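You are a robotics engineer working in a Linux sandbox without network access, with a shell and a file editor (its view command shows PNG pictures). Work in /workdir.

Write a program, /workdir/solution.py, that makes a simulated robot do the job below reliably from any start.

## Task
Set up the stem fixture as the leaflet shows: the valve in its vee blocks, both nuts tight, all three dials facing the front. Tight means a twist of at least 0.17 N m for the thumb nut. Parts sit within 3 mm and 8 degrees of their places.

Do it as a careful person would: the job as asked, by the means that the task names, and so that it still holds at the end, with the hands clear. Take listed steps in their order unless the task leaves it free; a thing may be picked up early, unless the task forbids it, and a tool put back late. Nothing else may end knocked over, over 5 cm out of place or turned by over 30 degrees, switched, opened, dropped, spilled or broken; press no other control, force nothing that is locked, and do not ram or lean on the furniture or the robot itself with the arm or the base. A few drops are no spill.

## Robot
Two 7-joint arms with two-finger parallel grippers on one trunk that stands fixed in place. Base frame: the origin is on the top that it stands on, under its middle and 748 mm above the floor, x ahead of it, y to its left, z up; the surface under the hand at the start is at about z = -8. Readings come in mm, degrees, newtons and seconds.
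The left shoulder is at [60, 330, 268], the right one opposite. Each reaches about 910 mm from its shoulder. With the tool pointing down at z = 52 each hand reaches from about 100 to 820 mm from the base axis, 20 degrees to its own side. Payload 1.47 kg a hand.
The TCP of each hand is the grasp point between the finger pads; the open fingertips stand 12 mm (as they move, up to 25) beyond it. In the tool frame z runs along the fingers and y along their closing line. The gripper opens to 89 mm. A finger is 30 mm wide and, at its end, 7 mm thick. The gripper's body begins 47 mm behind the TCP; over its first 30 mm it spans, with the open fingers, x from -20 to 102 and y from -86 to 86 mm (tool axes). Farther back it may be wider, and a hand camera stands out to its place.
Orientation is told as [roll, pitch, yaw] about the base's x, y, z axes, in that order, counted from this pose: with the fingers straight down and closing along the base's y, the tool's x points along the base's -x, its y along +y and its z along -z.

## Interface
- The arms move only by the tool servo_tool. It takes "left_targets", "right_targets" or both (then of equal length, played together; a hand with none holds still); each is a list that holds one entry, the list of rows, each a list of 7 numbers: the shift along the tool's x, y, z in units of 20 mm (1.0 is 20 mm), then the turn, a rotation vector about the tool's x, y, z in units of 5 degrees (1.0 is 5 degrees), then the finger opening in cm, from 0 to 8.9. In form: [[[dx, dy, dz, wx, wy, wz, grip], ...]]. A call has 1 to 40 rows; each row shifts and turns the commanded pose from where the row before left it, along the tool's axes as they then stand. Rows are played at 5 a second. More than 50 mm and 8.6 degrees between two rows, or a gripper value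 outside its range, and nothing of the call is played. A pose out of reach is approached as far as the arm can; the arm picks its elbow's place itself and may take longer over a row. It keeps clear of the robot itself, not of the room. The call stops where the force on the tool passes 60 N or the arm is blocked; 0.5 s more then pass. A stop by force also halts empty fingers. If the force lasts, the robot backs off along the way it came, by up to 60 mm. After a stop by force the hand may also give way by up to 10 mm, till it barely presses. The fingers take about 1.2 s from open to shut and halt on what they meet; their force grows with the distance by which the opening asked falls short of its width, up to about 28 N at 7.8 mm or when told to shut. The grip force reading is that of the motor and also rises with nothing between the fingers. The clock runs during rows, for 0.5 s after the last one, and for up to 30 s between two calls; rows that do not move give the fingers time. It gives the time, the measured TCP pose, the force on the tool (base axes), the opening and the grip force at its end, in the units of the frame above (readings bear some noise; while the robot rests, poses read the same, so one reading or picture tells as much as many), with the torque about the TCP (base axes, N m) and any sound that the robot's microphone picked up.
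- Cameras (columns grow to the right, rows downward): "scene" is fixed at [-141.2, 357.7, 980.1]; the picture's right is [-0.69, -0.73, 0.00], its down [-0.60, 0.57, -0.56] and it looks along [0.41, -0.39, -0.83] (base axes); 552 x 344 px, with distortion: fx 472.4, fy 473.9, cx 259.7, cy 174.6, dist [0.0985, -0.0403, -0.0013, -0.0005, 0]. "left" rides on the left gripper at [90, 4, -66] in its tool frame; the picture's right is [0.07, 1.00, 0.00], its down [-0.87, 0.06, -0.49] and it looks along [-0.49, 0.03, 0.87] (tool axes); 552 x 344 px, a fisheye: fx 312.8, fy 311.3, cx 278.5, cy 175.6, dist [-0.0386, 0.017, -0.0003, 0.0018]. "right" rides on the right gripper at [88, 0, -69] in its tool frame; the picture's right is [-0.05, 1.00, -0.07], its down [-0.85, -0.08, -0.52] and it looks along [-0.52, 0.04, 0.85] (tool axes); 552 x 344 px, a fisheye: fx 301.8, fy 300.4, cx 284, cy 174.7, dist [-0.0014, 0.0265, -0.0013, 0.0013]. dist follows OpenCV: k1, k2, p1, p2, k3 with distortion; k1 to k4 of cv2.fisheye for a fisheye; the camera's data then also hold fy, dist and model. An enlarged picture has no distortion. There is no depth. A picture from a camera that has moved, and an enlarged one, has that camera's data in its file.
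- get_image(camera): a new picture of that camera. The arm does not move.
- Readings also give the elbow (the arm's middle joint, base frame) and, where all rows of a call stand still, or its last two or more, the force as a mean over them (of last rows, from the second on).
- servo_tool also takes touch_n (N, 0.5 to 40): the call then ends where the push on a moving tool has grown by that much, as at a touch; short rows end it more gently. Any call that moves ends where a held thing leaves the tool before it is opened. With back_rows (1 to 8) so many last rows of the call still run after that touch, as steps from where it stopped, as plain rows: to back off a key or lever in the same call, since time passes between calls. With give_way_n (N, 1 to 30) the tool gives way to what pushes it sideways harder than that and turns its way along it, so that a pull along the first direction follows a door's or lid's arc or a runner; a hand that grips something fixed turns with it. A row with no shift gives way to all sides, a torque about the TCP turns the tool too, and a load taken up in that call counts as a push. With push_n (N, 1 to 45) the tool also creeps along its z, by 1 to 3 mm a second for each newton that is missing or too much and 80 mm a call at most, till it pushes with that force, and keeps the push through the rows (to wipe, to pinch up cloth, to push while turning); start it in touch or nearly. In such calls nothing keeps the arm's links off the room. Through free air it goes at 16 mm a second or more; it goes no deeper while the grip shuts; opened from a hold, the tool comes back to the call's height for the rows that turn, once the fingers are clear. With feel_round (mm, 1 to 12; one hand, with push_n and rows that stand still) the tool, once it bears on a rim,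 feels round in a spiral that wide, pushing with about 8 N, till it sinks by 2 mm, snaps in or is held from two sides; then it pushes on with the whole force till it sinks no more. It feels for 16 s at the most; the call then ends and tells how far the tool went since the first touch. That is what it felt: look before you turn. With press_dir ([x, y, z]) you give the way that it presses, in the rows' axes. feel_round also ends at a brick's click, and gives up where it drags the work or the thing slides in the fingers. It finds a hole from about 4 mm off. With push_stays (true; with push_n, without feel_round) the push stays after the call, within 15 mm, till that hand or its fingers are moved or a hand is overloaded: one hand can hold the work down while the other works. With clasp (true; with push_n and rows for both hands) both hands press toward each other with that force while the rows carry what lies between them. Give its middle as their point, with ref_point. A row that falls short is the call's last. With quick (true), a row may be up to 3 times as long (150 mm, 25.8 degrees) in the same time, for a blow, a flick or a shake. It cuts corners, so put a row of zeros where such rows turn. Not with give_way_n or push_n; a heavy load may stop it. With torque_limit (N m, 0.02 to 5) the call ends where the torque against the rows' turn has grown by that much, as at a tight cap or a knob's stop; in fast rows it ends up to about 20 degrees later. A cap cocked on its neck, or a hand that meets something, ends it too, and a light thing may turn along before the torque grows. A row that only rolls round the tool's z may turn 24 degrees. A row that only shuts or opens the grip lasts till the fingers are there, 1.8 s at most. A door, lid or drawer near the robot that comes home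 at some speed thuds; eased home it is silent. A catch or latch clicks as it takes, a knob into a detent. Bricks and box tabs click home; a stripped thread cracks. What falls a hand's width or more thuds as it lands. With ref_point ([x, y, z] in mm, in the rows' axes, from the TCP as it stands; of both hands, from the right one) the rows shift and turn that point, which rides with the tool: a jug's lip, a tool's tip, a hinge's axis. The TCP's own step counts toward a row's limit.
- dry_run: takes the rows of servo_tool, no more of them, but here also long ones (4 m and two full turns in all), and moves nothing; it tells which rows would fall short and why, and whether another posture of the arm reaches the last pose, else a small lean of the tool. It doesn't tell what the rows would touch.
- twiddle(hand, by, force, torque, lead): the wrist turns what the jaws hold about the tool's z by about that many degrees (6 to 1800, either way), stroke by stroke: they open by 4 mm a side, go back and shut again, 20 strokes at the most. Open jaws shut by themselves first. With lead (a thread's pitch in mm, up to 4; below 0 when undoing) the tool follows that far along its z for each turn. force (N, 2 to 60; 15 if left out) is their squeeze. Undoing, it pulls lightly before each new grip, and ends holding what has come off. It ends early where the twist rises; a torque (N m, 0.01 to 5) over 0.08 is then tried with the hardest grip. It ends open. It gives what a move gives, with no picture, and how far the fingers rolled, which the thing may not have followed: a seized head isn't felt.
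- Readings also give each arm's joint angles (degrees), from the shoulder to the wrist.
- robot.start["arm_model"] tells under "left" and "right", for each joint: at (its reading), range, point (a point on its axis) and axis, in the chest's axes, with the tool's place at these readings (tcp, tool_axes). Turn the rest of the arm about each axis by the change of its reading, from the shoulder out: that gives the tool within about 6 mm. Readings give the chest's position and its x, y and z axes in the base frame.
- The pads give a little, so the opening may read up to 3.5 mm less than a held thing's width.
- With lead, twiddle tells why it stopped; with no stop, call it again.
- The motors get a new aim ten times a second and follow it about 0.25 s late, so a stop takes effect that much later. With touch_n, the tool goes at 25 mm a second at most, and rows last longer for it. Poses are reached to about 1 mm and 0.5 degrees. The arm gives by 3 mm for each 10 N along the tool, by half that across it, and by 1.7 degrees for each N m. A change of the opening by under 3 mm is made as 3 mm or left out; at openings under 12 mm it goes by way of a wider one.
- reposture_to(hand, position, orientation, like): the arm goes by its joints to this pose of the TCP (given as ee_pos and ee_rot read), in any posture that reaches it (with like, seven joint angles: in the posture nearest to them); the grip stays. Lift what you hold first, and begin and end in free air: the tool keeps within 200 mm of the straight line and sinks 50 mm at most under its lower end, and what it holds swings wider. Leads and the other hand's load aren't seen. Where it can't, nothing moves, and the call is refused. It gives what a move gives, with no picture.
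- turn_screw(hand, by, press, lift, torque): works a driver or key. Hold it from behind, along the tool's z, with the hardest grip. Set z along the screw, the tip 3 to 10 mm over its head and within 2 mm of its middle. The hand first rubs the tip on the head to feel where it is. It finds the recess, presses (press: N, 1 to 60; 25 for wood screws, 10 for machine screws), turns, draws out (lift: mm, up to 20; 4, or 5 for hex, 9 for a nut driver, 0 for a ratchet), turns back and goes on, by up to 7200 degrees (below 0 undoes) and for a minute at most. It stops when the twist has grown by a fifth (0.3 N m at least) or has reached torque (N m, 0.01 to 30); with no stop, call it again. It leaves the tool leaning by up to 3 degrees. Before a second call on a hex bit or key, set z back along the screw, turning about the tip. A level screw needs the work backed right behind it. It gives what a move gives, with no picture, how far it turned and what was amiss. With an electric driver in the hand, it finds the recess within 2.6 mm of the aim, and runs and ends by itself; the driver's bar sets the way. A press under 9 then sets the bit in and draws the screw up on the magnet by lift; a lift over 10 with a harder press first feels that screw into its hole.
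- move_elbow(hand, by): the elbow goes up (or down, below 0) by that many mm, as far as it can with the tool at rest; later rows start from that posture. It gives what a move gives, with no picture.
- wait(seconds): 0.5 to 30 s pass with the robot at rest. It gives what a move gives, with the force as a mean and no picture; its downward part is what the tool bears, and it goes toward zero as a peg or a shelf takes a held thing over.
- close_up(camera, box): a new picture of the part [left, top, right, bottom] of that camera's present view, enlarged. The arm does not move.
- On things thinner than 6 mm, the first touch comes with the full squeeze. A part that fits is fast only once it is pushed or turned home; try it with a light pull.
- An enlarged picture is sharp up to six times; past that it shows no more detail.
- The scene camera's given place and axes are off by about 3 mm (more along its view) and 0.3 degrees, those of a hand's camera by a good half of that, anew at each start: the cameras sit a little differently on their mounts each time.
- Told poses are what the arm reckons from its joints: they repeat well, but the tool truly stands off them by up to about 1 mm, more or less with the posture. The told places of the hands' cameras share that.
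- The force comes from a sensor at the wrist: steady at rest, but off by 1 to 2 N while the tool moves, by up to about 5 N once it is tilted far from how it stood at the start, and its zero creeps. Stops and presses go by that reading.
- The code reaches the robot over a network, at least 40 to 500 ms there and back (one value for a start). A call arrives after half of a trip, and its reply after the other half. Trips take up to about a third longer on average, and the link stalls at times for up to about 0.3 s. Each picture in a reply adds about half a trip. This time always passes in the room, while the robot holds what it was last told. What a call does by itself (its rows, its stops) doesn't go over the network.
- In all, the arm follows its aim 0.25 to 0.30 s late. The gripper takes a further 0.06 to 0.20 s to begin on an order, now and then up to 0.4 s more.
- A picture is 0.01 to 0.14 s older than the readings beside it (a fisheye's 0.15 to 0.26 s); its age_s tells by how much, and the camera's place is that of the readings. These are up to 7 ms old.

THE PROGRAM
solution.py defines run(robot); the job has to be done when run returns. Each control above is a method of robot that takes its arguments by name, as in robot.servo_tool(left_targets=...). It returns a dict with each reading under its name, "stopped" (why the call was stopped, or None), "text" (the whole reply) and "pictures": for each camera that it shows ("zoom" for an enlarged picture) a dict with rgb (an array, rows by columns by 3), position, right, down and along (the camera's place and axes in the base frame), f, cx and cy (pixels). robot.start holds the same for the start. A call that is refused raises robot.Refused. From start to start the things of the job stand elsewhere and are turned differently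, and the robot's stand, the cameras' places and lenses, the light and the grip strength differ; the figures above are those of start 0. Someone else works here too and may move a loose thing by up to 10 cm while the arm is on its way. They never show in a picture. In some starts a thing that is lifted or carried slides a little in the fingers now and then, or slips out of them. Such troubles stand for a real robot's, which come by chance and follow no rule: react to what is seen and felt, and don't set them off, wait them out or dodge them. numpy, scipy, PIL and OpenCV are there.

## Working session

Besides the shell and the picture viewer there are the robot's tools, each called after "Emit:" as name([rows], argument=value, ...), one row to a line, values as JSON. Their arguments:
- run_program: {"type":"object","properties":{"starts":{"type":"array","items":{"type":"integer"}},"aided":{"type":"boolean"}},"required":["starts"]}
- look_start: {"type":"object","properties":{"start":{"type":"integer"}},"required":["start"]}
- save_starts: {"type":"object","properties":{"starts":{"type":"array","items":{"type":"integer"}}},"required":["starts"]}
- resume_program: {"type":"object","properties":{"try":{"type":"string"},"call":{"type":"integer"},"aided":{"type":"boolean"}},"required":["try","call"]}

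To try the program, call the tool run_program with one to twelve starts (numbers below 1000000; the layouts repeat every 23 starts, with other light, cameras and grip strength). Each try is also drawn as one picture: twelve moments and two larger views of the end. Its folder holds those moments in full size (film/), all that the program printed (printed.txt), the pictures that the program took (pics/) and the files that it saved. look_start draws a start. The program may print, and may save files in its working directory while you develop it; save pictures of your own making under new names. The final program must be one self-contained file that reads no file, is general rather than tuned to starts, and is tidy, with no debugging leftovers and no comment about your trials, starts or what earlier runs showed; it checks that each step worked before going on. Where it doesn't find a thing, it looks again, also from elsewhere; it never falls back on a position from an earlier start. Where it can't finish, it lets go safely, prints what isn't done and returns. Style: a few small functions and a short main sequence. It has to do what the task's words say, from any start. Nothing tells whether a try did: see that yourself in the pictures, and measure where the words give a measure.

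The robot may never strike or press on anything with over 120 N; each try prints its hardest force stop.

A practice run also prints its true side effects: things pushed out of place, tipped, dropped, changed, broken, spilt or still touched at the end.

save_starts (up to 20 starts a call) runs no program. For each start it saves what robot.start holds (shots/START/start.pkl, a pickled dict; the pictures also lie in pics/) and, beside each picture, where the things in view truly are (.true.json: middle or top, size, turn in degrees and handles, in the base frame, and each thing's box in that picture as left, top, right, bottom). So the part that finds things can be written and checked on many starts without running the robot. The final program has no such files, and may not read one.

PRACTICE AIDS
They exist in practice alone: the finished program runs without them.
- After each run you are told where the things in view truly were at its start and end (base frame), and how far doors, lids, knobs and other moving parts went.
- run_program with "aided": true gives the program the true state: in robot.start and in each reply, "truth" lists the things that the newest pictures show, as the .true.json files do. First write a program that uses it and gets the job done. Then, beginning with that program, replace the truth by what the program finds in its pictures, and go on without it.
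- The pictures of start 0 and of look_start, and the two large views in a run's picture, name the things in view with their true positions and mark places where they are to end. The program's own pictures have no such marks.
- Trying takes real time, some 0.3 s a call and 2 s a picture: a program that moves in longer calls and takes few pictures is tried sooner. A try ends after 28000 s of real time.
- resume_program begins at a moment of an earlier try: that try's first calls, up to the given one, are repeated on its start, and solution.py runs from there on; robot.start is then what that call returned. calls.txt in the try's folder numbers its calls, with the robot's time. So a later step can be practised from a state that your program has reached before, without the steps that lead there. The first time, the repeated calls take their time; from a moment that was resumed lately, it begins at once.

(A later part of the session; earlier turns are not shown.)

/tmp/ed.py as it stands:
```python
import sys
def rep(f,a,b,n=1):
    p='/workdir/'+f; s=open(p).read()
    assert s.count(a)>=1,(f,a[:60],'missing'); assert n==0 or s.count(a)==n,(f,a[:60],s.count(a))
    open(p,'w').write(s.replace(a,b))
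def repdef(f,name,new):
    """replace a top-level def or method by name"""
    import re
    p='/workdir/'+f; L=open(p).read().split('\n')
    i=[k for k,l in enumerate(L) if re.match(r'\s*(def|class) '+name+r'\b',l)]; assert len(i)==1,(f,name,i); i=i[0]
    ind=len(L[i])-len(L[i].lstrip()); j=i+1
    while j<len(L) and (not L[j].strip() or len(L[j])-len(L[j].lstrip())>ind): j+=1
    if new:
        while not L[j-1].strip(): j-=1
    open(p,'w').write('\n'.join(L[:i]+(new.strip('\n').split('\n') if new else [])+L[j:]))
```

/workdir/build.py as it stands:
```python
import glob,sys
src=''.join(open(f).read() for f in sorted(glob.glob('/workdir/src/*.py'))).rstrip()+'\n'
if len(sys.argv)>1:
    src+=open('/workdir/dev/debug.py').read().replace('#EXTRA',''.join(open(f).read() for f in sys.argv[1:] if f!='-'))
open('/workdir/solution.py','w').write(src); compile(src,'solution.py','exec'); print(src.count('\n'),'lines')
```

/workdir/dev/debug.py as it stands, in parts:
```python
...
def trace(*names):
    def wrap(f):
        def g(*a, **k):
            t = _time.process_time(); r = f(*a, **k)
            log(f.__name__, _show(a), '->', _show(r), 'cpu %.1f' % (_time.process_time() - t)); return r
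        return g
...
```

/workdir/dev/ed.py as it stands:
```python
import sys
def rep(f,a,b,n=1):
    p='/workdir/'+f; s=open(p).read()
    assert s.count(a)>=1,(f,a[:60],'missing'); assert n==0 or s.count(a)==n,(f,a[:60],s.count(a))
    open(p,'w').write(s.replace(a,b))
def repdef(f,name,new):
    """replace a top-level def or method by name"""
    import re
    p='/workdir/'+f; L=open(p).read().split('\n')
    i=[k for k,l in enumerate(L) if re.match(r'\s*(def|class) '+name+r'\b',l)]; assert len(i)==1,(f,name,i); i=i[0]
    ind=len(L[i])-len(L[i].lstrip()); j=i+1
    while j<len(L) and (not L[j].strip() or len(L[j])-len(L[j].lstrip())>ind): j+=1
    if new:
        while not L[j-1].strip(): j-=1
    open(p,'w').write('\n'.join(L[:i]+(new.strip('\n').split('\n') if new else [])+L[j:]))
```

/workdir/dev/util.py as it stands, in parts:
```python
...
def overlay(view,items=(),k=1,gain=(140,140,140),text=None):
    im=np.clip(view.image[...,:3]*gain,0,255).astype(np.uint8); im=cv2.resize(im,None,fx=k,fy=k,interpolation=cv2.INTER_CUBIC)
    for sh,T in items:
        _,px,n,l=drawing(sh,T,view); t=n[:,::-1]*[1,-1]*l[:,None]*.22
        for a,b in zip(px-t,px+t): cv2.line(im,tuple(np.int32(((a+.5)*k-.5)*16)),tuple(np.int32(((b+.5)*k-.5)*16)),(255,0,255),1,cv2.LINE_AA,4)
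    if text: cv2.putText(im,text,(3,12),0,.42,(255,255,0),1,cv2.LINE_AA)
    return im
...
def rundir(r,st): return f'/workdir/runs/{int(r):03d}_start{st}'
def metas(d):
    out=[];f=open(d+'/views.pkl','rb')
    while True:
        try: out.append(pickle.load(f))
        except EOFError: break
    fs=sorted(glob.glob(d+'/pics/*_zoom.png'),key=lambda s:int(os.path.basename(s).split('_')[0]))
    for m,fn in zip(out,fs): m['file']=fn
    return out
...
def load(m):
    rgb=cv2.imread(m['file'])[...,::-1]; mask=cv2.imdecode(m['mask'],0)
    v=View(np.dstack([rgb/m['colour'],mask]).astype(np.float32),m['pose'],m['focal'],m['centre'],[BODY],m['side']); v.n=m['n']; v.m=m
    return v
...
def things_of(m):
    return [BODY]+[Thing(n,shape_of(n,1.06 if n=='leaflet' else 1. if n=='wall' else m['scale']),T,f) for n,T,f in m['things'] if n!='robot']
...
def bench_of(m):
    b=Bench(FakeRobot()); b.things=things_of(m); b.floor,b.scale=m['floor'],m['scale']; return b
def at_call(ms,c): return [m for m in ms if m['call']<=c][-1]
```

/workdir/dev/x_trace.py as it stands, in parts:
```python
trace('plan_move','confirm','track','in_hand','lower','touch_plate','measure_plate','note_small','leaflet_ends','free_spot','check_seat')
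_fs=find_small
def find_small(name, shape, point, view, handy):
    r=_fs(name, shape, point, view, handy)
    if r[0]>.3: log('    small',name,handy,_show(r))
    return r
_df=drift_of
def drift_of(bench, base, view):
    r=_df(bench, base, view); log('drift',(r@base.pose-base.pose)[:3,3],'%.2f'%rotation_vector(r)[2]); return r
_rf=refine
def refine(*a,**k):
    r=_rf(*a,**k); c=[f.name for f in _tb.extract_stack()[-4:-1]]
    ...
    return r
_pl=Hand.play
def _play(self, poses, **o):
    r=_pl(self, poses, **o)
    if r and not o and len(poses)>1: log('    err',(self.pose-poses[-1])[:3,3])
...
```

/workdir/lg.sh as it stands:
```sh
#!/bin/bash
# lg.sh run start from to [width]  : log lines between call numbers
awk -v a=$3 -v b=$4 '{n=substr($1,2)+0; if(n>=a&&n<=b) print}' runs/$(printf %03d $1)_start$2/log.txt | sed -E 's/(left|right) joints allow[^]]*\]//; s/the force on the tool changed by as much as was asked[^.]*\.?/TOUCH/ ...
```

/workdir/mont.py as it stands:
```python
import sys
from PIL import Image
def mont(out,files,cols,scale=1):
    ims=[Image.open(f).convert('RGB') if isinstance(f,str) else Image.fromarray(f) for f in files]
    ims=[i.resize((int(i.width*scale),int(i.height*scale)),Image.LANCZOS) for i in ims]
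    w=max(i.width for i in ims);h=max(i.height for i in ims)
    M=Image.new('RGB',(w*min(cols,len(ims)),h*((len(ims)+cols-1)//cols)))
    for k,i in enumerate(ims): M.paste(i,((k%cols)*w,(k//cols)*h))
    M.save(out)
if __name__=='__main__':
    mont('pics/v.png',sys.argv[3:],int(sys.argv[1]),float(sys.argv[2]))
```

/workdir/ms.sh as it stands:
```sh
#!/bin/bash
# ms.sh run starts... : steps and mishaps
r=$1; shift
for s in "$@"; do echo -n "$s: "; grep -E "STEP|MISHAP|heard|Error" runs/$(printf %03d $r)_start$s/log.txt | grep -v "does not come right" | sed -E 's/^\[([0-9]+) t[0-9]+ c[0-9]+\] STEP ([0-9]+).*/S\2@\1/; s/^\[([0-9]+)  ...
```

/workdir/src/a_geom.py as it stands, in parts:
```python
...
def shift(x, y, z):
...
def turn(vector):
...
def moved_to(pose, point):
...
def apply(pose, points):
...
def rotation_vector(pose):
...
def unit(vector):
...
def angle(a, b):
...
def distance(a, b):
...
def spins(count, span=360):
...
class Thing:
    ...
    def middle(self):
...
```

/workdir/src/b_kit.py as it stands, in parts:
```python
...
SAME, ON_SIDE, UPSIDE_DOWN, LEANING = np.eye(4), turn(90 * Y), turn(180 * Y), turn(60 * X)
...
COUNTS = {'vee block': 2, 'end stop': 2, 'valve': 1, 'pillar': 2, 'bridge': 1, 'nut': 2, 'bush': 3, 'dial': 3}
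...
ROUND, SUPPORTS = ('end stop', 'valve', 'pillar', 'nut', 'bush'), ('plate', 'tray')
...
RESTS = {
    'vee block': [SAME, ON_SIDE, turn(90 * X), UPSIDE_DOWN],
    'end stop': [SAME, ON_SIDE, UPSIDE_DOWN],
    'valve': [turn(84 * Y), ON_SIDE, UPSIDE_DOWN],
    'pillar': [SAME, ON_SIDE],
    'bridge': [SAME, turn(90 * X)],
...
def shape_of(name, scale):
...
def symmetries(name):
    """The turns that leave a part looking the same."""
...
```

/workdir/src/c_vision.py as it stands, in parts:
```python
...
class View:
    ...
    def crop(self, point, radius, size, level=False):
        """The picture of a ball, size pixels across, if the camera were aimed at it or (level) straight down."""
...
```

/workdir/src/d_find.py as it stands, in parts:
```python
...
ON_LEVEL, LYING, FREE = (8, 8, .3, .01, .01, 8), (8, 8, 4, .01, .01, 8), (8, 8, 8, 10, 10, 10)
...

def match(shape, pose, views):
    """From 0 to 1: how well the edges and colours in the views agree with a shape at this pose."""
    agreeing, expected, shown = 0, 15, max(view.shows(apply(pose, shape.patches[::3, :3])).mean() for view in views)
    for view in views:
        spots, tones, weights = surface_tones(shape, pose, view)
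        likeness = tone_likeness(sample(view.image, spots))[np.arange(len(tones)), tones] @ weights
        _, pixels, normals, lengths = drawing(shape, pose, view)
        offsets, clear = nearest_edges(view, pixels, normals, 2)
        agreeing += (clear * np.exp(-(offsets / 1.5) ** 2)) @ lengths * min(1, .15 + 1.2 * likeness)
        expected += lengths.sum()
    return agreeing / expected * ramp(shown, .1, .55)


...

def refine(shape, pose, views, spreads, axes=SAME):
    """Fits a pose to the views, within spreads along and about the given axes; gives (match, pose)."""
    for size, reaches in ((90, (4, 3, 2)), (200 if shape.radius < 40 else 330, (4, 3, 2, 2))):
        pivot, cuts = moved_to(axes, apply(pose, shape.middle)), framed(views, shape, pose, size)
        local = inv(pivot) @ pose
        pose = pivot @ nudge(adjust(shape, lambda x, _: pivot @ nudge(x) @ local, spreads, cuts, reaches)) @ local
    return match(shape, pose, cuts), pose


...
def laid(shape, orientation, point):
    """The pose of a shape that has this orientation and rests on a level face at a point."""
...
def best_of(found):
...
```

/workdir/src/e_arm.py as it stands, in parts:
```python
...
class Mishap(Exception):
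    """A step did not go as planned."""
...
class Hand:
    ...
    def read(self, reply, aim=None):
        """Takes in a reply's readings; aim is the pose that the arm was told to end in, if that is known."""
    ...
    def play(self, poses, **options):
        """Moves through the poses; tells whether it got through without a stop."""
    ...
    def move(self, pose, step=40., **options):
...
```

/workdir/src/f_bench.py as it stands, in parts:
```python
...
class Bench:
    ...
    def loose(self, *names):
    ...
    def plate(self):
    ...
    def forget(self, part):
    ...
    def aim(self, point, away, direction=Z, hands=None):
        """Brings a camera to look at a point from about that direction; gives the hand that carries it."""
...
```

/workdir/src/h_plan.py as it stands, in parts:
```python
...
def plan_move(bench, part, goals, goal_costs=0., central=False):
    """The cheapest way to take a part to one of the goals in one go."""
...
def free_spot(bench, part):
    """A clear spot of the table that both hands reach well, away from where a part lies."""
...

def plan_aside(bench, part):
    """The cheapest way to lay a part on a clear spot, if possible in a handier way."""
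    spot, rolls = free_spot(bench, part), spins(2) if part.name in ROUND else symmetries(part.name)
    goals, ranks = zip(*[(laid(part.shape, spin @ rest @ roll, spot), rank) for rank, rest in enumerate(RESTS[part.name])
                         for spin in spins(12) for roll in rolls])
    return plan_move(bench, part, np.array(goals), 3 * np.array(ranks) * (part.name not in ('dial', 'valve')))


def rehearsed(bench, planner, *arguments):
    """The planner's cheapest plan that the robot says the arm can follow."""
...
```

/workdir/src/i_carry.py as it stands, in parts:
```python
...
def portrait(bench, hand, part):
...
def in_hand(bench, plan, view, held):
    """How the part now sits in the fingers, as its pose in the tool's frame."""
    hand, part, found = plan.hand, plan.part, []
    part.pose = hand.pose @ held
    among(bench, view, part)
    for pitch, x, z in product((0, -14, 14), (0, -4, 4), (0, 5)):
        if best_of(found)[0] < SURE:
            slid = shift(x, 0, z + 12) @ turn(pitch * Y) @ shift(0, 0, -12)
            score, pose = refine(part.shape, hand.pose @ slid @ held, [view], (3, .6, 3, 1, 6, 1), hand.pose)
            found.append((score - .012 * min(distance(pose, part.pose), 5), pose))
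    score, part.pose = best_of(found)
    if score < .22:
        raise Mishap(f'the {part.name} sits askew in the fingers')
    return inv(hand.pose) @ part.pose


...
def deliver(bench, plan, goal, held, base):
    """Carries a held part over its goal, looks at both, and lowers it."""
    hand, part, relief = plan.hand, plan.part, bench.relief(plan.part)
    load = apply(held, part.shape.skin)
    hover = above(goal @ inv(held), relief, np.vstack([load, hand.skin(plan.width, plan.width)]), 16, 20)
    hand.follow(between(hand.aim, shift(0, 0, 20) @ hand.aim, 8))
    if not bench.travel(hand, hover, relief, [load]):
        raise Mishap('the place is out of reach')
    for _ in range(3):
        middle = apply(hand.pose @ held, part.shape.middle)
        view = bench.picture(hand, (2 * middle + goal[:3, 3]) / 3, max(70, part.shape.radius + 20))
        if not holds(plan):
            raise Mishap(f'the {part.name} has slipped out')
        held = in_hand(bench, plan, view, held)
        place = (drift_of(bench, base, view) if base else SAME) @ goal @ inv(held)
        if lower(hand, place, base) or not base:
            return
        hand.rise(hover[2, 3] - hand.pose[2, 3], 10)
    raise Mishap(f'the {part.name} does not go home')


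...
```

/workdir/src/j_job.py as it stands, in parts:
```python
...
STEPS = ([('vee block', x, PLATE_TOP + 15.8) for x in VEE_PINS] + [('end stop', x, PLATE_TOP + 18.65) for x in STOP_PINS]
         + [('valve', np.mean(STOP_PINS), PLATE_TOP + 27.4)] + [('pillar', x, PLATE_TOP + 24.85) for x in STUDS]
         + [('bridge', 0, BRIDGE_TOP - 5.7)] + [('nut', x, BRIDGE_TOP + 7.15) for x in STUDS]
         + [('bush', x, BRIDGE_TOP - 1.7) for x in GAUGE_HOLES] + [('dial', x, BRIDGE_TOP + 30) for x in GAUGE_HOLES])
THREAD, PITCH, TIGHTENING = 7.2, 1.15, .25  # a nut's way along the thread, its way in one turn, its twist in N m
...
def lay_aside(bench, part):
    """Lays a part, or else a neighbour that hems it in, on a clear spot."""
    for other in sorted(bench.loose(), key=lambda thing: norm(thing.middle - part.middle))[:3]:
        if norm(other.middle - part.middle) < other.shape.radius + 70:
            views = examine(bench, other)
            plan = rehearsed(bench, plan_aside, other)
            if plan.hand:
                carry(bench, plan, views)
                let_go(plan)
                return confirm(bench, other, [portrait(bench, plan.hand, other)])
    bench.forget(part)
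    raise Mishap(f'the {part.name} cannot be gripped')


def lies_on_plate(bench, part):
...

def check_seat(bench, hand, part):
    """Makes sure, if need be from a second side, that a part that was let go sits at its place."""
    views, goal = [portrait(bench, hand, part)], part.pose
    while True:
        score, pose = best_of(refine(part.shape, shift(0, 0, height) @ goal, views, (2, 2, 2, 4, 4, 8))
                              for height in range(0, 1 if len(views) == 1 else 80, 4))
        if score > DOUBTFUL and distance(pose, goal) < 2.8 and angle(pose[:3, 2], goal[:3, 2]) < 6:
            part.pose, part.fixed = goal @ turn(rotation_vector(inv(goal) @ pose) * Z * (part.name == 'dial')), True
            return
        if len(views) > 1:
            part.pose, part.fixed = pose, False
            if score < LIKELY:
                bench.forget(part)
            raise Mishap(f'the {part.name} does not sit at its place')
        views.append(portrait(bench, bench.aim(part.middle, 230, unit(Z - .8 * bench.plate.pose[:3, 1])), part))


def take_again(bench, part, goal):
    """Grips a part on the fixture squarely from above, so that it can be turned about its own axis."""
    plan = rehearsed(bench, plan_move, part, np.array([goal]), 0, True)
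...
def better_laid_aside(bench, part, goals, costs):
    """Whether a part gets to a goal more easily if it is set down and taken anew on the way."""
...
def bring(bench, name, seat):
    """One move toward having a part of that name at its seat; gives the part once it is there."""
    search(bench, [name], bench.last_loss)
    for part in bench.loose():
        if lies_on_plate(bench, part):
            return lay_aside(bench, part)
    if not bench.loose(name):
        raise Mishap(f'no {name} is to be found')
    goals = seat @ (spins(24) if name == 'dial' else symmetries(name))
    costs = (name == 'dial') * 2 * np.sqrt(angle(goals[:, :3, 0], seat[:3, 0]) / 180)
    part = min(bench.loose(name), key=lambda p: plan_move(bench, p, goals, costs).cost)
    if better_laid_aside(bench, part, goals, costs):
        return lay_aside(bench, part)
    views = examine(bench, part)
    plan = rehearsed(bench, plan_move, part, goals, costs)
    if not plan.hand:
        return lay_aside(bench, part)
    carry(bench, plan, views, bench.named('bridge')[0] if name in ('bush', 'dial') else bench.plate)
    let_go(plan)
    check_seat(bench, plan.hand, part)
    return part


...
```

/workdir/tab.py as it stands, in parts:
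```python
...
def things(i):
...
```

```bash
cd /workdir && ./lg.sh 12 0 1014 1052 200 | grep -v "refine\| err \| pic \| \. [lr] " | head -30; echo; ./lg.sh 12 1 849 985 210 | grep -v " err \| pic \|plan_move\|refine\|small" | grep -v "\. [lr] [0-9]* \[.*w 8[78]" | head -60
```

```text
[1015] track [(440.0 160.0 2.5|x-31 z90/-30) [v178] [8 8 8 10 10 10] 10] -> [0.67 (441.4 158.7 2.5|x80 z90/-30)]
[1015] confirm [bush(441.4 158.7 2.5|x80 z90/-30) [v178]] -> None
[1015] plan_move [bush(441.4 158.7 2.5|x80 z90/-30) <(24, 4, 4)> <(24,)>] -> [inf None None 0.00 None None]
[1015] plan_move [bush(441.4 158.7 2.5|x80 z90/-30) <(24, 4, 4)> <(24,)>] -> [inf None None 0.00 None None]
[1015] free_spot [bush(441.4 158.7 2.5|x80 z90/-30)] -> [160. 120. -7.8]
[1015] plan_move [bush(441.4 158.7 2.5|x80 z90/-30) <(96, 4, 4)> <(96,)>] -> [3.95 bush(441.4 158.7 2.5|x80 z90/-30) left 20.34 (450.5 153.4 22.5|x-30 z180/80) (165.2 110.9 22.5|x-60 z180/165)]
[1015] plan_move [bush(160.0 120.0 2.5|x-62 z90/-60) <(24, 4, 4)> <(24,)>] -> [inf None None 0.00 None None]
[1023] track [(441.4 158.7 2.5|x80 z90/-30) [v179 v180] [8 8 8 10 10 10] 10] -> [0.47 (441.0 159.0 2.3|x164 z92/-30)]
[1023] small bush False [0.63 (441.4 158.1 0.4|x-50 z88/-29)]
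[1023] small bush False [0.57 (441.9 160.6 -2.6|x147 z93/-29)]
[1023] confirm [bush(441.0 159.0 2.3|x164 z92/-30) [v179 v180]] -> None
[1023] plan_move [bush(441.0 159.0 2.3|x164 z92/-30) <(24, 4, 4)> <(24,)>] -> [inf None None 0.00 None None]
[1031] track [(441.0 159.0 2.3|x164 z92/-30) [v181 v182] [8 8 8 10 10 10] 10] -> [0.47 (441.2 159.0 2.4|x-162 z92/-30)]
[1031] small bush False [0.63 (441.5 158.1 0.9|x-1 z87/-29)]
[1031] small bush False [0.51 (441.8 160.7 -2.3|x-175 z93/-29)]
[1031] confirm [bush(441.2 159.0 2.4|x-162 z92/-30) [v181 v182]] -> None
[1031] free_spot [bush(441.2 159.0 2.4|x-162 z92/-30)] -> [160. 120. -7.8]
[1031] plan_move [bush(441.2 159.0 2.4|x-162 z92/-30) <(96, 4, 4)> <(96,)>] -> [3.98 bush(441.2 159.0 2.4|x-162 z92/-30) left 20.34 (451.3 154.1 24.5|x-30 z177/-162) (165.2 110.9 25.0|x-60 z180/165)]
[1037] track [(441.2 159.0 2.4|x-162 z92/-30) [v181 v182 v183] [8 8 8 10 10 10] 10] -> [0.53 (441.4 158.9 2.6|x-126 z90/-30)]
[1037] small bush False [0.57 (441.8 160.7 -2.3|x155 z93/-29)]
[1037] small bush False [0.67 (441.3 158.9 2.5|x-141 z90/-30)]
[1037] confirm [bush(441.4 158.9 2.6|x-126 z90/-30) [v181 v182 v183]] -> None
[1046] in_hand [[3.98 bush(159.6 121.2 20.8|x-56 z89/-60) left 20.34 (451.0 154.3 25.0|x-30 z178/-129) (165.2 110.9 25.0|x-60 z180/165)] v184 (-10.0 0.7 22.4|x-22 z90/-0)] -> (-11.5 0.0 23.6|x-4 z91/-
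[1048] lower [left (166.0 109.6 25.9|x-60 z179/124) None] -> True

[849] check_seat [left bush(292.2 16.6 68.3|x100 z0/68)] -> None
[849] STEP 13 dial -43.0
[849] MISHAP it does not come right
[849] free_spot [dial(430.8 -23.4 0.9|x85 z95/176)] -> [440. 40. -9.9]
[859] track [(430.8 -23.4 0.9|x85 z95/176) [v145 v146] [8 8 8 10 10 10] 10] -> [0.56 (429.9 -23.0 -1.7|x85 z91/175)]
[859] confirm [dial(429.9 -23.0 -1.7|x85 z91/175) [v145 v146]] -> None cpu 2.7
[867] track [(429.9 -23.0 -1.7|x85 z91/175) [v145 v146 v147] [8 8 8 10 10 10] 10] -> [0.51 (429.9 -23.0 -1.7|x85 z91/175)]
[867] confirm [dial(429.9 -23.0 -1.7|x85 z91/175) [v145 v146 v147]] -> None cpu 2.8
[868] . l 1 [423.2 -22.5 73.4] [-1 38 174] F [-0.5 -0.3 -0.5] w 46.8 
[869] . l 1 [423.4 -23.4 68. ] [-1 38 175] F [-0.6 -0.6 0. ] w 46.8 
[870] . l 12 {'touch_n': 4} [423.7 -23.3 24.1] [-1 38 175] F [-0.5 -0.3 -0.3] w 46.8 
[871] . l 1 [422.6 -22.2 23.8] [-1 38 174] F [-0.6 -0.4 0.1] w 37.6 
[872] . l 3 [422.7 -22.5 43.5] [-1 38 174] F [-0.5 -0.3 -1. ] w 37.6 
[874] . l 31 [270.7 61.1 161.2] [0 -52 -5] F [-0.8 -0.3 -1. ] w 37.6 
[876] MISHAP the dial sits askew in the fingers
[877] . l 1 [270.8 61.2 161.1] [0 -52 -5] F [-0.8 -0.4 -1.1] w 37.6 
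[879] . l 30 [423.5 -22.5 63. ] [-1 38 175] F [-0.9 0. -1.4] w 37.6 
[880] . l 14 {'touch_n': 3} [423.6 -22.2 24. ] [-1 38 174] F [-0.3 -0.4 1.3] w 37.6 
[881] . l 1 [423. -22.3 22.1] [-1 38 174] F [-0.7 -0.2 -0.3] w 46.4 
[882] . l 5 [423. -22.8 77. ] [-1 38 174] F [-0.6 -0.3 -0.3] w 46.4 
[902] free_spot [dial(431.5 -23.2 0.8|x85 z95/175)] -> [440. 40. -9.9]
[912] track [(431.5 -23.2 0.8|x85 z95/175) [v156 v157] [8 8 8 10 10 10] 10] -> [0.54 (430.3 -22.6 -1.1|x85 z91/175)]
[912] confirm [dial(430.3 -22.6 -1.1|x85 z91/175) [v156 v157]] -> None cpu 2.7
[918] track [(430.3 -22.6 -1.1|x85 z91/175) [v156 v157 v158] [8 8 8 10 10 10] 10] -> [0.49 (430.2 -22.6 -1.2|x85 z91/175)]
[918] confirm [dial(430.2 -22.6 -1.2|x85 z91/175) [v156 v157 v158]] -> None cpu 3.0
[919] . r 1 [424.2 -22.1 71.4] [-1 38 174] F [-1.1 -1.2 -0.2] w 46.4 
[920] . r 1 [425.1 -22.7 66.9] [-1 38 174] F [-1.1 -1. 0.1] w 46.4 
[921] . r 12 {'touch_n': 4} [424.2 -22.2 21.9] [-1 38 174] F [-1. -0.9 -0.1] w 46.4 
[922] . r 1 [424.7 -22.8 22.3] [-1 38 174] F [-1.2 -0.9 0.4] w 37.6 
[923] . r 3 [424.3 -22.3 41.6] [-1 38 174] F [-1. -0.9 -0.9] w 37.6 
[925] . r 31 [271.9 61.9 158.9] [0 -53 -5] F [-1.1 -1.2 -1. ] w 37.6 
[927] MISHAP the dial sits askew in the fingers
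[928] . r 1 [272.2 61.6 159.1] [0 -53 -5] F [-1.1 -1.1 -0.8] w 37.6 
[930] . r 30 [425.3 -22.3 61.6] [-1 38 174] F [-0.9 -1.2 -0.7] w 37.6 
[931] . r 14 {'touch_n': 3} [425.7 -21.6 22.2] [-1 38 175] F [-1.3 -1.2 0.2] w 37.6 @14 TOUCH
[932] . r 1 [424.8 -22.4 22.3] [-1 38 175] F [-1.3 -1.1 -0.3] w 46.4 
[933] . r 5 [425. -23.2 77.1] [-1 38 175] F [-1.1 -1. -0.3] w 46.4 
[940] free_spot [dial(431.6 -22.2 0.4|x85 z93/176)] -> [440. 40. -9.9]
[952] track [(431.6 -22.2 0.4|x85 z93/176) [v163 v164] [8 8 8 10 10 10] 10] -> [0.54 (431.4 -22.2 -1.0|x85 z90/175)]
[952] confirm [dial(431.4 -22.2 -1.0|x85 z90/175) [v163 v164]] -> None cpu 2.7
[960] track [(431.4 -22.2 -1.0|x85 z90/175) [v163 v164 v165] [8 8 8 10 10 10] 10] -> [0.51 (431.4 -22.2 -0.9|x85 z91/175)]
[960] confirm [dial(431.4 -22.2 -0.9|x85 z91/175) [v163 v164 v165]] -> None cpu 3.1
[961] . l 1 [426.6 -21.6 69.9] [-1 22 175] F [-1. -0.6 0.3] w 46.4 
[962] . l 1 [426.9 -22.5 64.3] [-1 23 174] F [-0.8 -0.8 0. ] w 46.4 
[963] . l 11 {'touch_n': 4} [428.2 -22.3 21.4] [-1 23 175] F [-1.1 -0.5 0.5] w 46.4 
[964] . l 1 [428.1 -22.2 21.6] [-1 23 175] F [-1.2 -0.3 0.8] w 37.6 
[965] . l 3 [428.3 -21.5 40.7] [-1 23 175] F [-1. -0.7 -0.4] w 37.6 
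[967] . l 27 [276. 49.5 156.6] [0 -68 25] F [-1.1 -1. -0.6] w 37.6 
[969] in_hand [[5.39 dial(297.6 59.5 154.2|x-65 z2/8) left 37.42 (427.5 -22.1 21.0|x-5 z157/-3) (276.0 50.1 103.6|x-155 z113/25)] v166 (-5.8 -0.1 22.0|x-90 z113/-180)] -> (-6.7 -0.1 22.9|x-89 z111/-179)
[969] drift [-0.3 -0.3 -0.1] -0.01
[970] . l 1 [273.7 49. 156.5] [-1 -70 26] F [-0.7 -0.7 -0.6] w 37.6 
[971] . l 24 {'touch_n': 3.5} [274.8 48.5 115.3] [-1 -69 26] F [-1.2 -1.3 -0.4] w 37.6 @19 TOUCH
[972] . l 3 {'push_n': 10, 'feel_round': 3, 'press_dir': [0.94, 0.01, 0.35]} [272.5 48.4 102.4] [1 -71 24] F [-0.8 -0.4 8.6] w 37.6 the left tool went since the first touch: [-1.9, 0.0, -1.1]
[972] lower [left (273.9 49.1 101.7|x-153 z111/25) bridge(292.2 16.6 64.3|x-95 z0/68)] -> True
[973] . l 1 [272.5 48.4 102.3] [1 -71 24] F [-0.9 -0.5 0. ] w 46.4 
[974] . l 5 [272.4 49.2 155.4] [0 -70 23] F [-1.1 -0.7 -0.1] w 46.4 
[981] MISHAP the dial does not sit at its place
```

```bash
cd /workdir && cat > /tmp/v.py <<'EOF'
exec(open('/workdir/dev/util.py').read())
ms=metas(rundir(12,1)); ims=[]
for c in (855,867,876,927,969,977,981):
    m=at_call(ms,c); v=load(m); th=min([t for t in things_of(m) if t.name=='dial'],key=lambda t:norm(t.middle-m['point']))
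    ims.append(overlay(v.crop(m['point'],65,330),[(th.shape,th.pose)],gain=(110,143,115),text=str(m['n'])))
    print(m['n'],[(t['name'],t['centre'],t['tilt'],t['yaw'],t['size']) for t in m['truth'] if norm(t['centre']-m['point'])<50 and t['name'] in('dial gauge','gauge bush')])
mont('pics/v.png',ims,4,1)
EOF
python3 /tmp/v.py; ./lg.sh 12 1 876 876 | grep refine | head -4; ./lg.sh 12 1 969 969 | grep refine | head -4
```

```text
145 [('dial gauge', [447.0, -25.0, -1.0], 90, 85.0, [38.0, 18.0, 85.0])]
147 [('dial gauge', [447.0, -25.0, -1.0], 90, 85.0, [38.0, 18.0, 85.0])]
148 [('dial gauge', [296.0, 59.0, 136.0], 1, -94.0, [38.0, 18.0, 85.0])]
159 [('dial gauge', [296.0, 59.0, 136.0], 1, -94.0, [38.0, 18.0, 85.0])]
166 [('dial gauge', [297.0, 59.0, 136.0], 1, -64.0, [38.0, 18.0, 85.0])]
167 [('gauge bush', [295.0, 59.0, 69.0], 1, 136.0, [21.0, 20.0, 19.0]), ('dial gauge', [294.0, 59.0, 84.0], 1, -64.0, [38.0, 18.0, 85.0]), ('gauge bush', [291.0, 16.0, 69.0], 0, 34.0, [21.0, 20.0, 19.0])]
168 [('gauge bush', [295.0, 59.0, 69.0], 1, 136.0, [21.0, 20.0, 19.0]), ('dial gauge', [294.0, 59.0, 84.0], 1, -64.0, [38.0, 18.0, 85.0]), ('gauge bush', [291.0, 16.0, 69.0], 0, 34.0, [21.0, 20.0, 19.0])]
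[876] refine in_hand 0.15 shift [0.6 -0.4 0.6] turn [-0.2 -2.6 0.2]
[876] refine in_hand 0.15 shift [-2. -0.4 3.5] turn [0.2 -1.3 0.2]
[876] refine in_hand 0.14 shift [-1.2 -0.3 -2.3] turn [-0.2 -4.4 0.2]
[876] refine in_hand 0.15 shift [-3.9 -0.2 0.7] turn [0.1 -3.7 0.1]
[969] refine in_hand 0.28 shift [1.6 0.8 0.7] turn [0.1 0.8 0.2]
[969] refine in_hand 0.22 shift [-3. -1.2 2.2] turn [1.7 -3.3 -0.3]
[969] refine in_hand 0.28 shift [0.5 0.3 -2.9] turn [0.2 0.6 0.2]
[969] refine in_hand 0.27 shift [-3.4 -1.6 -0.8] turn [0.4 0.2 0.2]
```

View /workdir/pics/v.png

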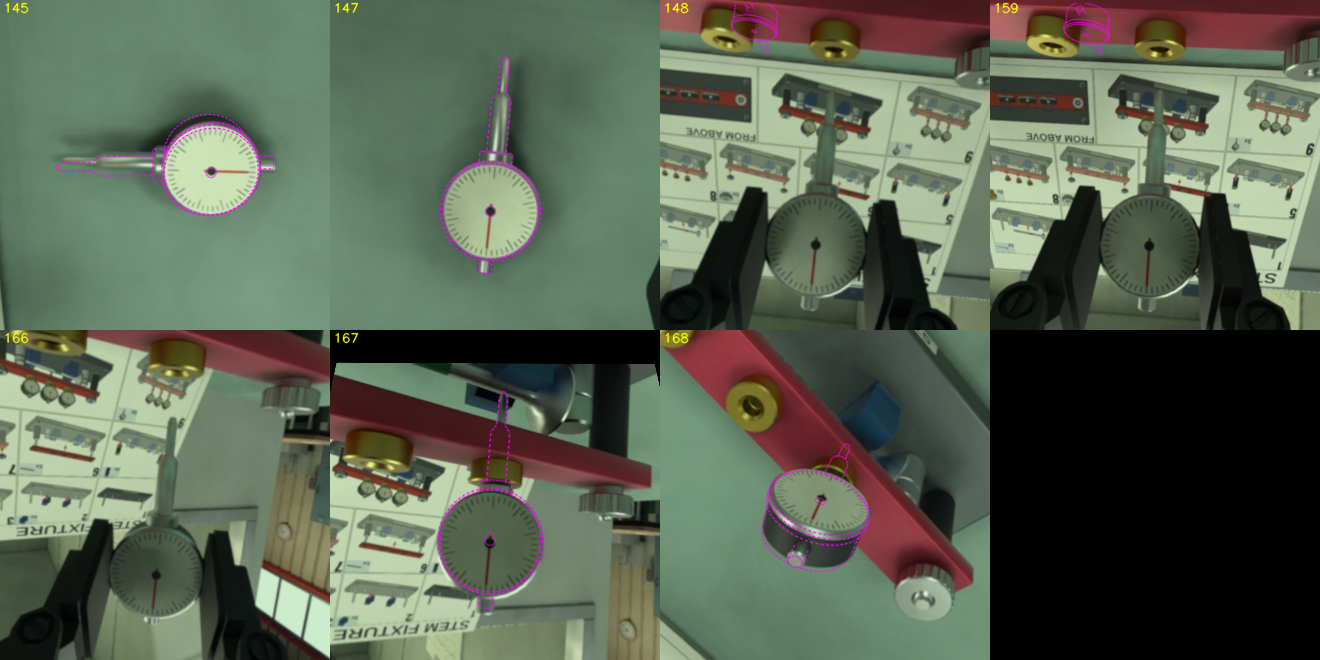

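```bash
cd /workdir && cat > /tmp/e.py <<'EOF'
exec(open('/workdir/dev/ed.py').read())
rep('src/d_find.py','''def match(shape, pose, views):
    """From 0 to 1: how well the edges and colours in the views agree with a shape at this pose."""''','''def match(shape, pose, views, known=False):
    """From 0 to 1: how well the views agree with a shape at this pose; colour counts less for a known thing."""''')
rep('src/d_find.py',"min(1, .15 + 1.2 * likeness)","min(1, .15 + .5 * known + 1.2 * likeness)")
rep('src/d_find.py',"def refine(shape, pose, views, spreads, axes=SAME):","def refine(shape, pose, views, spreads, axes=SAME, known=False):")
rep('src/d_find.py',"    return match(shape, pose, cuts), pose","    return match(shape, pose, cuts, known), pose")
rep('src/i_carry.py',"(3, .6, 3, 1, 6, 1), hand.pose)","(3, .6, 3, 1, 6, 1), hand.pose, True)")
rep('src/i_carry.py',"    if score < .22:","    if score < .25:")
repdef('src/i_carry.py','lower','''
def lower(hand, place):
    """Lowers what the hand holds till it bears."""
    hand.move(moved_to(place, np.r_[place[:2, 3], hand.aim[2, 3]]), 8)
    hand.move(shift(0, 0, -4) @ place, 2.5, touch_n=3.5)


def work_home(hand, name, held, place):
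    """Eases a part that has caught down to its place, by twisting and feeling round; tells whether it got there."""
    twists = np.array([1, 2, 3, 2, 1, 0, -1, -2, -3, -2, -1, 0] * 2) * (2.5 if name == 'dial' else 6)
    for twisting in (False,) if name in ('vee block', 'valve', 'bridge') else (True, True, False, True):
        if hand.pose[2, 3] > place[2, 3] + 1.5:
            axis, down = shift(*(hand.aim @ held)[:3, 3]), (-hand.pose[2, :3]).tolist()
            if twisting:
                hand.play([axis @ turn(twist * Z) @ inv(axis) @ hand.aim for twist in twists], push_n=8, press_dir=down)
            else:
                hand.play([hand.aim] * 3, push_n=10, feel_round=3, press_dir=down)
    return hand.pose[2, 3] < place[2, 3] + 3
''')
rep('src/i_carry.py',"        if lower(hand, place, base) or not base:","        lower(hand, place)\n        if not base or work_home(hand, part.name, held, place):")
repdef('src/h_plan.py','plan_aside','''
def plan_aside(bench, part):
    """The cheapest way to lay a part on a clear spot, if possible in a handier way."""
    spot, rolls = free_spot(bench, part), spins(2) if part.name in ROUND else symmetries(part.name)
    choices = list(product(enumerate(RESTS[part.name]), spins(12), rolls, (0, 4) if part.name in ('nut', 'bush') else (0,)))
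    goals = [laid(part.shape, spin @ rest @ roll, spot + gap * Z) for (_, rest), spin, roll, gap in choices]
    costs = [8 * rank * (part.name not in ('dial', 'valve')) + gap / 2 for (rank, _), _, _, gap in choices]
    return plan_move(bench, part, np.array(goals), costs)
''')
repdef('src/j_job.py','check_seat','''
def check_seat(bench, hand, part):
    """Makes sure, if need be from more sides, that a part that was let go sits at its place."""
    views, goal = [], part.pose
    for side in (0, -.8, .8):
        if side:
            hand = bench.aim(part.middle, 230, unit(Z + side * bench.plate.pose[:3, 1]))
        views.append(portrait(bench, hand, part))
        score, pose = best_of(refine(part.shape, shift(0, 0, height) @ goal, views, FREE if side else (1, 1, 3, 3, 3, 8),
                                     known=True) for height in range(0, 60 if side else 1, 4))
        part.fixed = score > .35 and distance(pose, goal) < 2.5 and angle(pose[:3, 2], goal[:3, 2]) < 6
        if part.fixed:
            part.pose = goal @ turn(rotation_vector(inv(goal) @ pose) * Z * (part.name == 'dial'))
            return
    part.pose = pose
    if score < .35:
        bench.forget(part)
    raise Mishap(f'the {part.name} does not sit at its place')
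''')
rep('src/j_job.py','''    for part in bench.loose():
        if lies_on_plate(bench, part):
            return lay_aside(bench, part)
''','''    strays = [part for part in bench.loose() if lies_on_plate(bench, part)]
    if strays and [part.name for part in strays] != [name]:
        return lay_aside(bench, max(strays, key=lambda part: part.middle[2]))
''')
rep('src/j_job.py',"part = min(bench.loose(name), key","part = min(strays or bench.loose(name), key")
rep('src/j_job.py',"BRIDGE_TOP + 30)","BRIDGE_TOP + 30.6)")
rep('dev/x_trace.py',"'lower'","'work_home'")
EOF
python3 /tmp/e.py; cat > ps.py <<'EOF'
# offline: sequences of lay-asides for each rest of each part
exec(open('/workdir/dev/util.py').read())
ms=metas(rundir(12,0)); m=at_call(ms,412)
for name,x,z in [STEPS[k] for k in (0,2,4,5,7,8,12,13,15)]:
    if len(sys.argv)>1 and name not in sys.argv[1:]: continue
    for r,rest in enumerate(RESTS[name]):
      for a in (20,200):
        b=bench_of(m); b.things=[t for t in b.things if t.name not in COUNTS]; k=STEPS.index((name,x,z))
        sf=lambda n,x,z: b.plate.pose@shift(x*b.scale,0,z*b.scale)@turn(-90*Y*(n=='valve'))
        b.things+=[Thing(s[0],shape_of(s[0],b.scale),sf(*s),True) for s in STEPS[:k]]
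        sh=shape_of(name,b.scale); p=Thing(name,sh,laid(sh,turn(a*Z)@rest,np.array([430,220,b.floor]))); b.things.append(p)
        seat=sf(name,x,z)@shift(0,0,THREAD*(name=='nut')); goals=seat@(spins(24) if name=='dial' else symmetries(name)); costs=(name=='dial')*2*np.sqrt(angle(goals[:,:3,0],seat[:3,0])/180)
        o=[];t=time.process_time()
        d=lambda pl:'%.1f(w%.0f %.0f>%.0f z%.0f)'%(pl.cost,pl.width,angle(pl.pick[:3,2],-Z),angle(pl.place[:3,2],-Z),angle(pl.goal[:3,2],Z)) if pl.hand else 'inf'
        for i in range(4):
            pl=plan_move(b,p,goals,costs)
            if pl.hand and not better_laid_aside(b,p,goals,costs): o.append('direct '+d(pl)); break
            pl=plan_aside(b,p); o.append('aside '+d(pl))
            if not pl.hand: break
            p.pose=laid(sh,pl.goal,np.r_[apply(pl.goal,sh.middle)[:2],b.floor])
        print(name,x,r,a,' | '.join(o),'cpu %.1f'%(time.process_time()-t))
        if name in ROUND and abs(rest[2,2])>.99: break
EOF
python3 ps.py
```

```text
vee block -43.0 0 20 direct 1.0(w39 0>0 z0) cpu 0.4
vee block -43.0 0 200 direct 1.0(w39 0>0 z0) cpu 0.2
vee block -43.0 1 20 aside 4.6(w39 30>60 z0) | direct 1.0(w39 0>0 z0) cpu 1.3
vee block -43.0 1 200 aside 5.1(w39 53>38 z0) | direct 1.0(w39 0>0 z0) cpu 1.2
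vee block -43.0 2 20 direct 4.3(w19 45>45 z0) cpu 0.3
vee block -43.0 2 200 direct 4.1(w19 45>45 z0) cpu 0.3
vee block -43.0 3 20 aside 12.8(w39 38>53 z90) | aside 5.0(w39 53>38 z0) | direct 1.5(w39 0>0 z0) cpu 2.4
vee block -43.0 3 200 aside 12.8(w39 38>53 z90) | aside 5.0(w39 53>38 z0) | direct 1.5(w39 0>0 z0) cpu 2.4
end stop -78.9 0 20 direct 0.9(w19 0>0 z0) cpu 0.4
end stop -78.9 1 20 direct 5.3(w19 30>60 z0) cpu 1.7
end stop -78.9 1 200 direct 6.0(w19 30>60 z0) cpu 1.7
end stop -78.9 2 20 aside 12.8(w19 30>60 z90) | direct 5.4(w19 30>60 z0) cpu 2.7
valve -5.600000000000001 0 20 direct 1.4(w7 6>0 z90) cpu 1.1
valve -5.600000000000001 0 200 direct 1.3(w7 6>0 z90) cpu 0.8
valve -5.600000000000001 1 20 direct 1.5(w7 0>0 z90) cpu 0.3
valve -5.600000000000001 1 200 direct 0.9(w7 0>0 z90) cpu 0.3
valve -5.600000000000001 2 20 direct 3.8(w7 45>45 z90) cpu 2.3
pillar -105.0 0 20 direct 1.9(w18 8>7 z0) cpu 2.3
pillar -105.0 1 20 direct 7.3(w18 68>23 z180) cpu 3.2
pillar -105.0 1 200 direct 7.3(w18 68>23 z0) cpu 3.1
bridge 0 0 20 direct 1.4(w30 0>0 z0) cpu 0.5
bridge 0 0 200 direct 1.4(w30 0>0 z0) cpu 0.2
bridge 0 1 20 aside inf cpu 0.3
bridge 0 1 200 aside inf cpu 0.3
nut -105.0 0 20 direct 0.8(w24 0>0 z0) cpu 0.4
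nut -105.0 1 20 direct 4.3(w24 30>60 z0) cpu 0.7
nut -105.0 1 200 direct 4.0(w24 53>38 z0) cpu 0.7
nut -105.0 2 20 aside 17.5(w24 0>0 z180) | aside 18.2(w24 0>0 z180) | aside 18.2(w24 0>0 z180) | aside 18.2(w24 0>0 z180) cpu 4.0
nut -105.0 3 20 direct 2.2(w24 22>30 z0) cpu 1.0
nut -105.0 3 200 direct 2.2(w24 22>30 z0) cpu 1.0
bush 0.0 0 20 direct 1.3(w20 0>0 z0) cpu 0.4
bush 0.0 1 20 aside 5.8(w20 23>68 z0) | direct 1.3(w20 0>0 z0) cpu 2.1
bush 0.0 1 200 aside 4.5(w20 68>23 z0) | direct 1.3(w20 0>0 z0) cpu 2.1
bush 0.0 2 20 aside 13.1(w13 23>68 z90) | aside 5.6(w20 53>38 z0) | direct 1.8(w20 0>0 z0) cpu 3.8
bush 0.0 3 20 aside 2.8(w20 11>60 z0) | direct 1.3(w20 0>0 z0) cpu 2.2
bush 0.0 3 200 aside 3.2(w20 49>23 z0) | direct 1.3(w20 0>0 z0) cpu 4.3
dial -43.0 0 20 direct 5.0(w18 30>45 z0) cpu 0.8
dial -43.0 0 200 direct 2.7(w18 30>45 z0) cpu 0.7
dial -43.0 1 20 direct 4.0(w18 30>45 z0) cpu 0.6
dial -43.0 1 200 direct 3.6(w18 30>45 z0) cpu 0.6
dial -43.0 2 20 direct 4.2(w37 53>37 z0) cpu 0.6
dial -43.0 2 200 direct 4.4(w37 53>37 z0) cpu 0.5
dial -43.0 3 20 direct 5.5(w37 30>60 z0) cpu 1.0
dial -43.0 3 200 direct 5.6(w37 30>60 z0) cpu 1.0
dial 0.0 0 20 direct 6.1(w18 38>38 z0) cpu 1.0
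dial 0.0 0 200 direct 4.0(w18 38>38 z0) cpu 0.5
dial 0.0 1 20 direct 5.2(w18 38>37 z0) cpu 0.9
dial 0.0 1 200 direct 5.0(w18 30>45 z0) cpu 0.5
dial 0.0 2 20 direct 5.7(w37 53>37 z0) cpu 0.8
dial 0.0 2 200 direct 5.8(w37 53>38 z0) cpu 0.8
dial 0.0 3 20 direct 5.5(w37 30>60 z0) cpu 0.8
dial 0.0 3 200 direct 5.7(w37 30>60 z0) cpu 0.8
```

```bash
cd /workdir && cat > /tmp/e.py <<'EOF'
exec(open('/workdir/dev/ed.py').read())
rep('src/h_plan.py',"""    choices = list(product(enumerate(RESTS[part.name]), spins(12), rolls, (0, 4) if part.name in ('nut', 'bush') else (0,)))
""","""    gaps = (0, 4, 14) if part.name in ('nut', 'bush') else (0,)
    choices = list(product(enumerate(RESTS[part.name]), spins(12), rolls, gaps))
""")
rep('src/h_plan.py',"[8 * rank","[20 * rank")
EOF
python3 /tmp/e.py; python3 ps.py nut; python3 build.py dev/x_trace.py
```

```text
nut -105.0 0 20 direct 0.8(w24 0>0 z0) cpu 0.4
nut -105.0 1 20 direct 4.3(w24 30>60 z0) cpu 0.7
nut -105.0 1 200 direct 4.0(w24 53>38 z0) cpu 0.7
nut -105.0 2 20 aside 32.1(w24 30>60 z90) | direct 4.1(w24 53>38 z0) cpu 2.1
nut -105.0 3 20 direct 2.2(w24 22>30 z0) cpu 1.0
nut -105.0 3 200 direct 2.2(w24 22>30 z0) cpu 1.0
1705 lines
```

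Emit:
resume_program(try="012_start0", call=412, aided=true)

```text
start 0: the program ran to its end; ended at 1422 s after 226 calls; force stops 0; side effects: none; picture: runs/015_start0/film.png
truly, at the start (base frame, mm): vee block middle [266.0, 415.0, 8.0], turned -97.0 degrees; end stop middle [509.0, 274.0, 11.0], turned -79.0 degrees; spacer pillar middle [273.0, 158.0, 17.0], turned -9.0 degrees; vee block middle [318.0, 98.0, 8.0], turned -71.0 degrees; end stop middle [242.0, 42.0, 11.0], turned 67.0 degrees; spacer pillar middle [189.0, 171.0, 17.0], turned 163.0 degrees; gauge bridge middle [443.0, 99.0, -2.0], turned -74.0 degrees; setting valve middle [291.0, -403.0, 20.0], turned -91.0 degrees; gauge bush middle [484.0, -202.0, 1.0], turned -180.0 degrees; dial gauge middle [378.0, -207.0, 6.0], turned -146.0 degrees; gauge bush middle [306.0, -226.0, 1.0], turned -104.0 degrees; dial gauge middle [208.0, -81.0, 1.0], turned 148.0 degrees; gauge bush middle [251.0, -157.0, 1.0], turned -40.0 degrees; dial gauge middle [382.0, -496.0, 8.0], turned -177.0 degrees; thumb nut middle [223.0, 340.0, -1.0], turned -143.0 degrees; thumb nut middle [284.0, 237.0, -1.0], turned 113.0 degrees
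truly, at the end (base frame, mm): vee block middle [321.0, -99.0, 27.0], turned 92.0 degrees; end stop middle [316.0, 23.0, 30.0], turned -151.0 degrees; spacer pillar middle [315.0, 49.0, 36.0], turned -22.0 degrees; vee block middle [317.0, -13.0, 27.0], turned -88.0 degrees; end stop middle [321.0, -124.0, 30.0], turned 84.0 degrees; spacer pillar middle [322.0, -160.0, 36.0], turned 148.0 degrees; gauge bridge middle [318.0, -56.0, 66.0], turned -88.0 degrees; setting valve middle [319.0, -50.0, 39.0], turned 2.0 degrees; gauge bush middle [320.0, -99.0, 71.0], turned -128.0 degrees; dial gauge middle [317.0, -13.0, 85.0], turned -88.0 degrees; gauge bush middle [317.0, -13.0, 71.0], turned -99.0 degrees; dial gauge middle [318.0, -56.0, 85.0], turned -88.0 degrees; gauge bush middle [319.0, -56.0, 71.0], turned 55.0 degrees; dial gauge middle [320.0, -99.0, 86.0], turned 92.0 degrees; thumb nut middle [322.0, -161.0, 79.0], turned 151.0 degrees; thumb nut middle [315.0, 49.0, 79.0], turned 30.0 degrees
cpu 36 wall 404 pics 32 MB 152
```

```bash
cd /workdir; ./ms.sh 15 0
```

```text
0: S10@0 S11@23 S12@46 S13@69 S14@100 S15@149 
```

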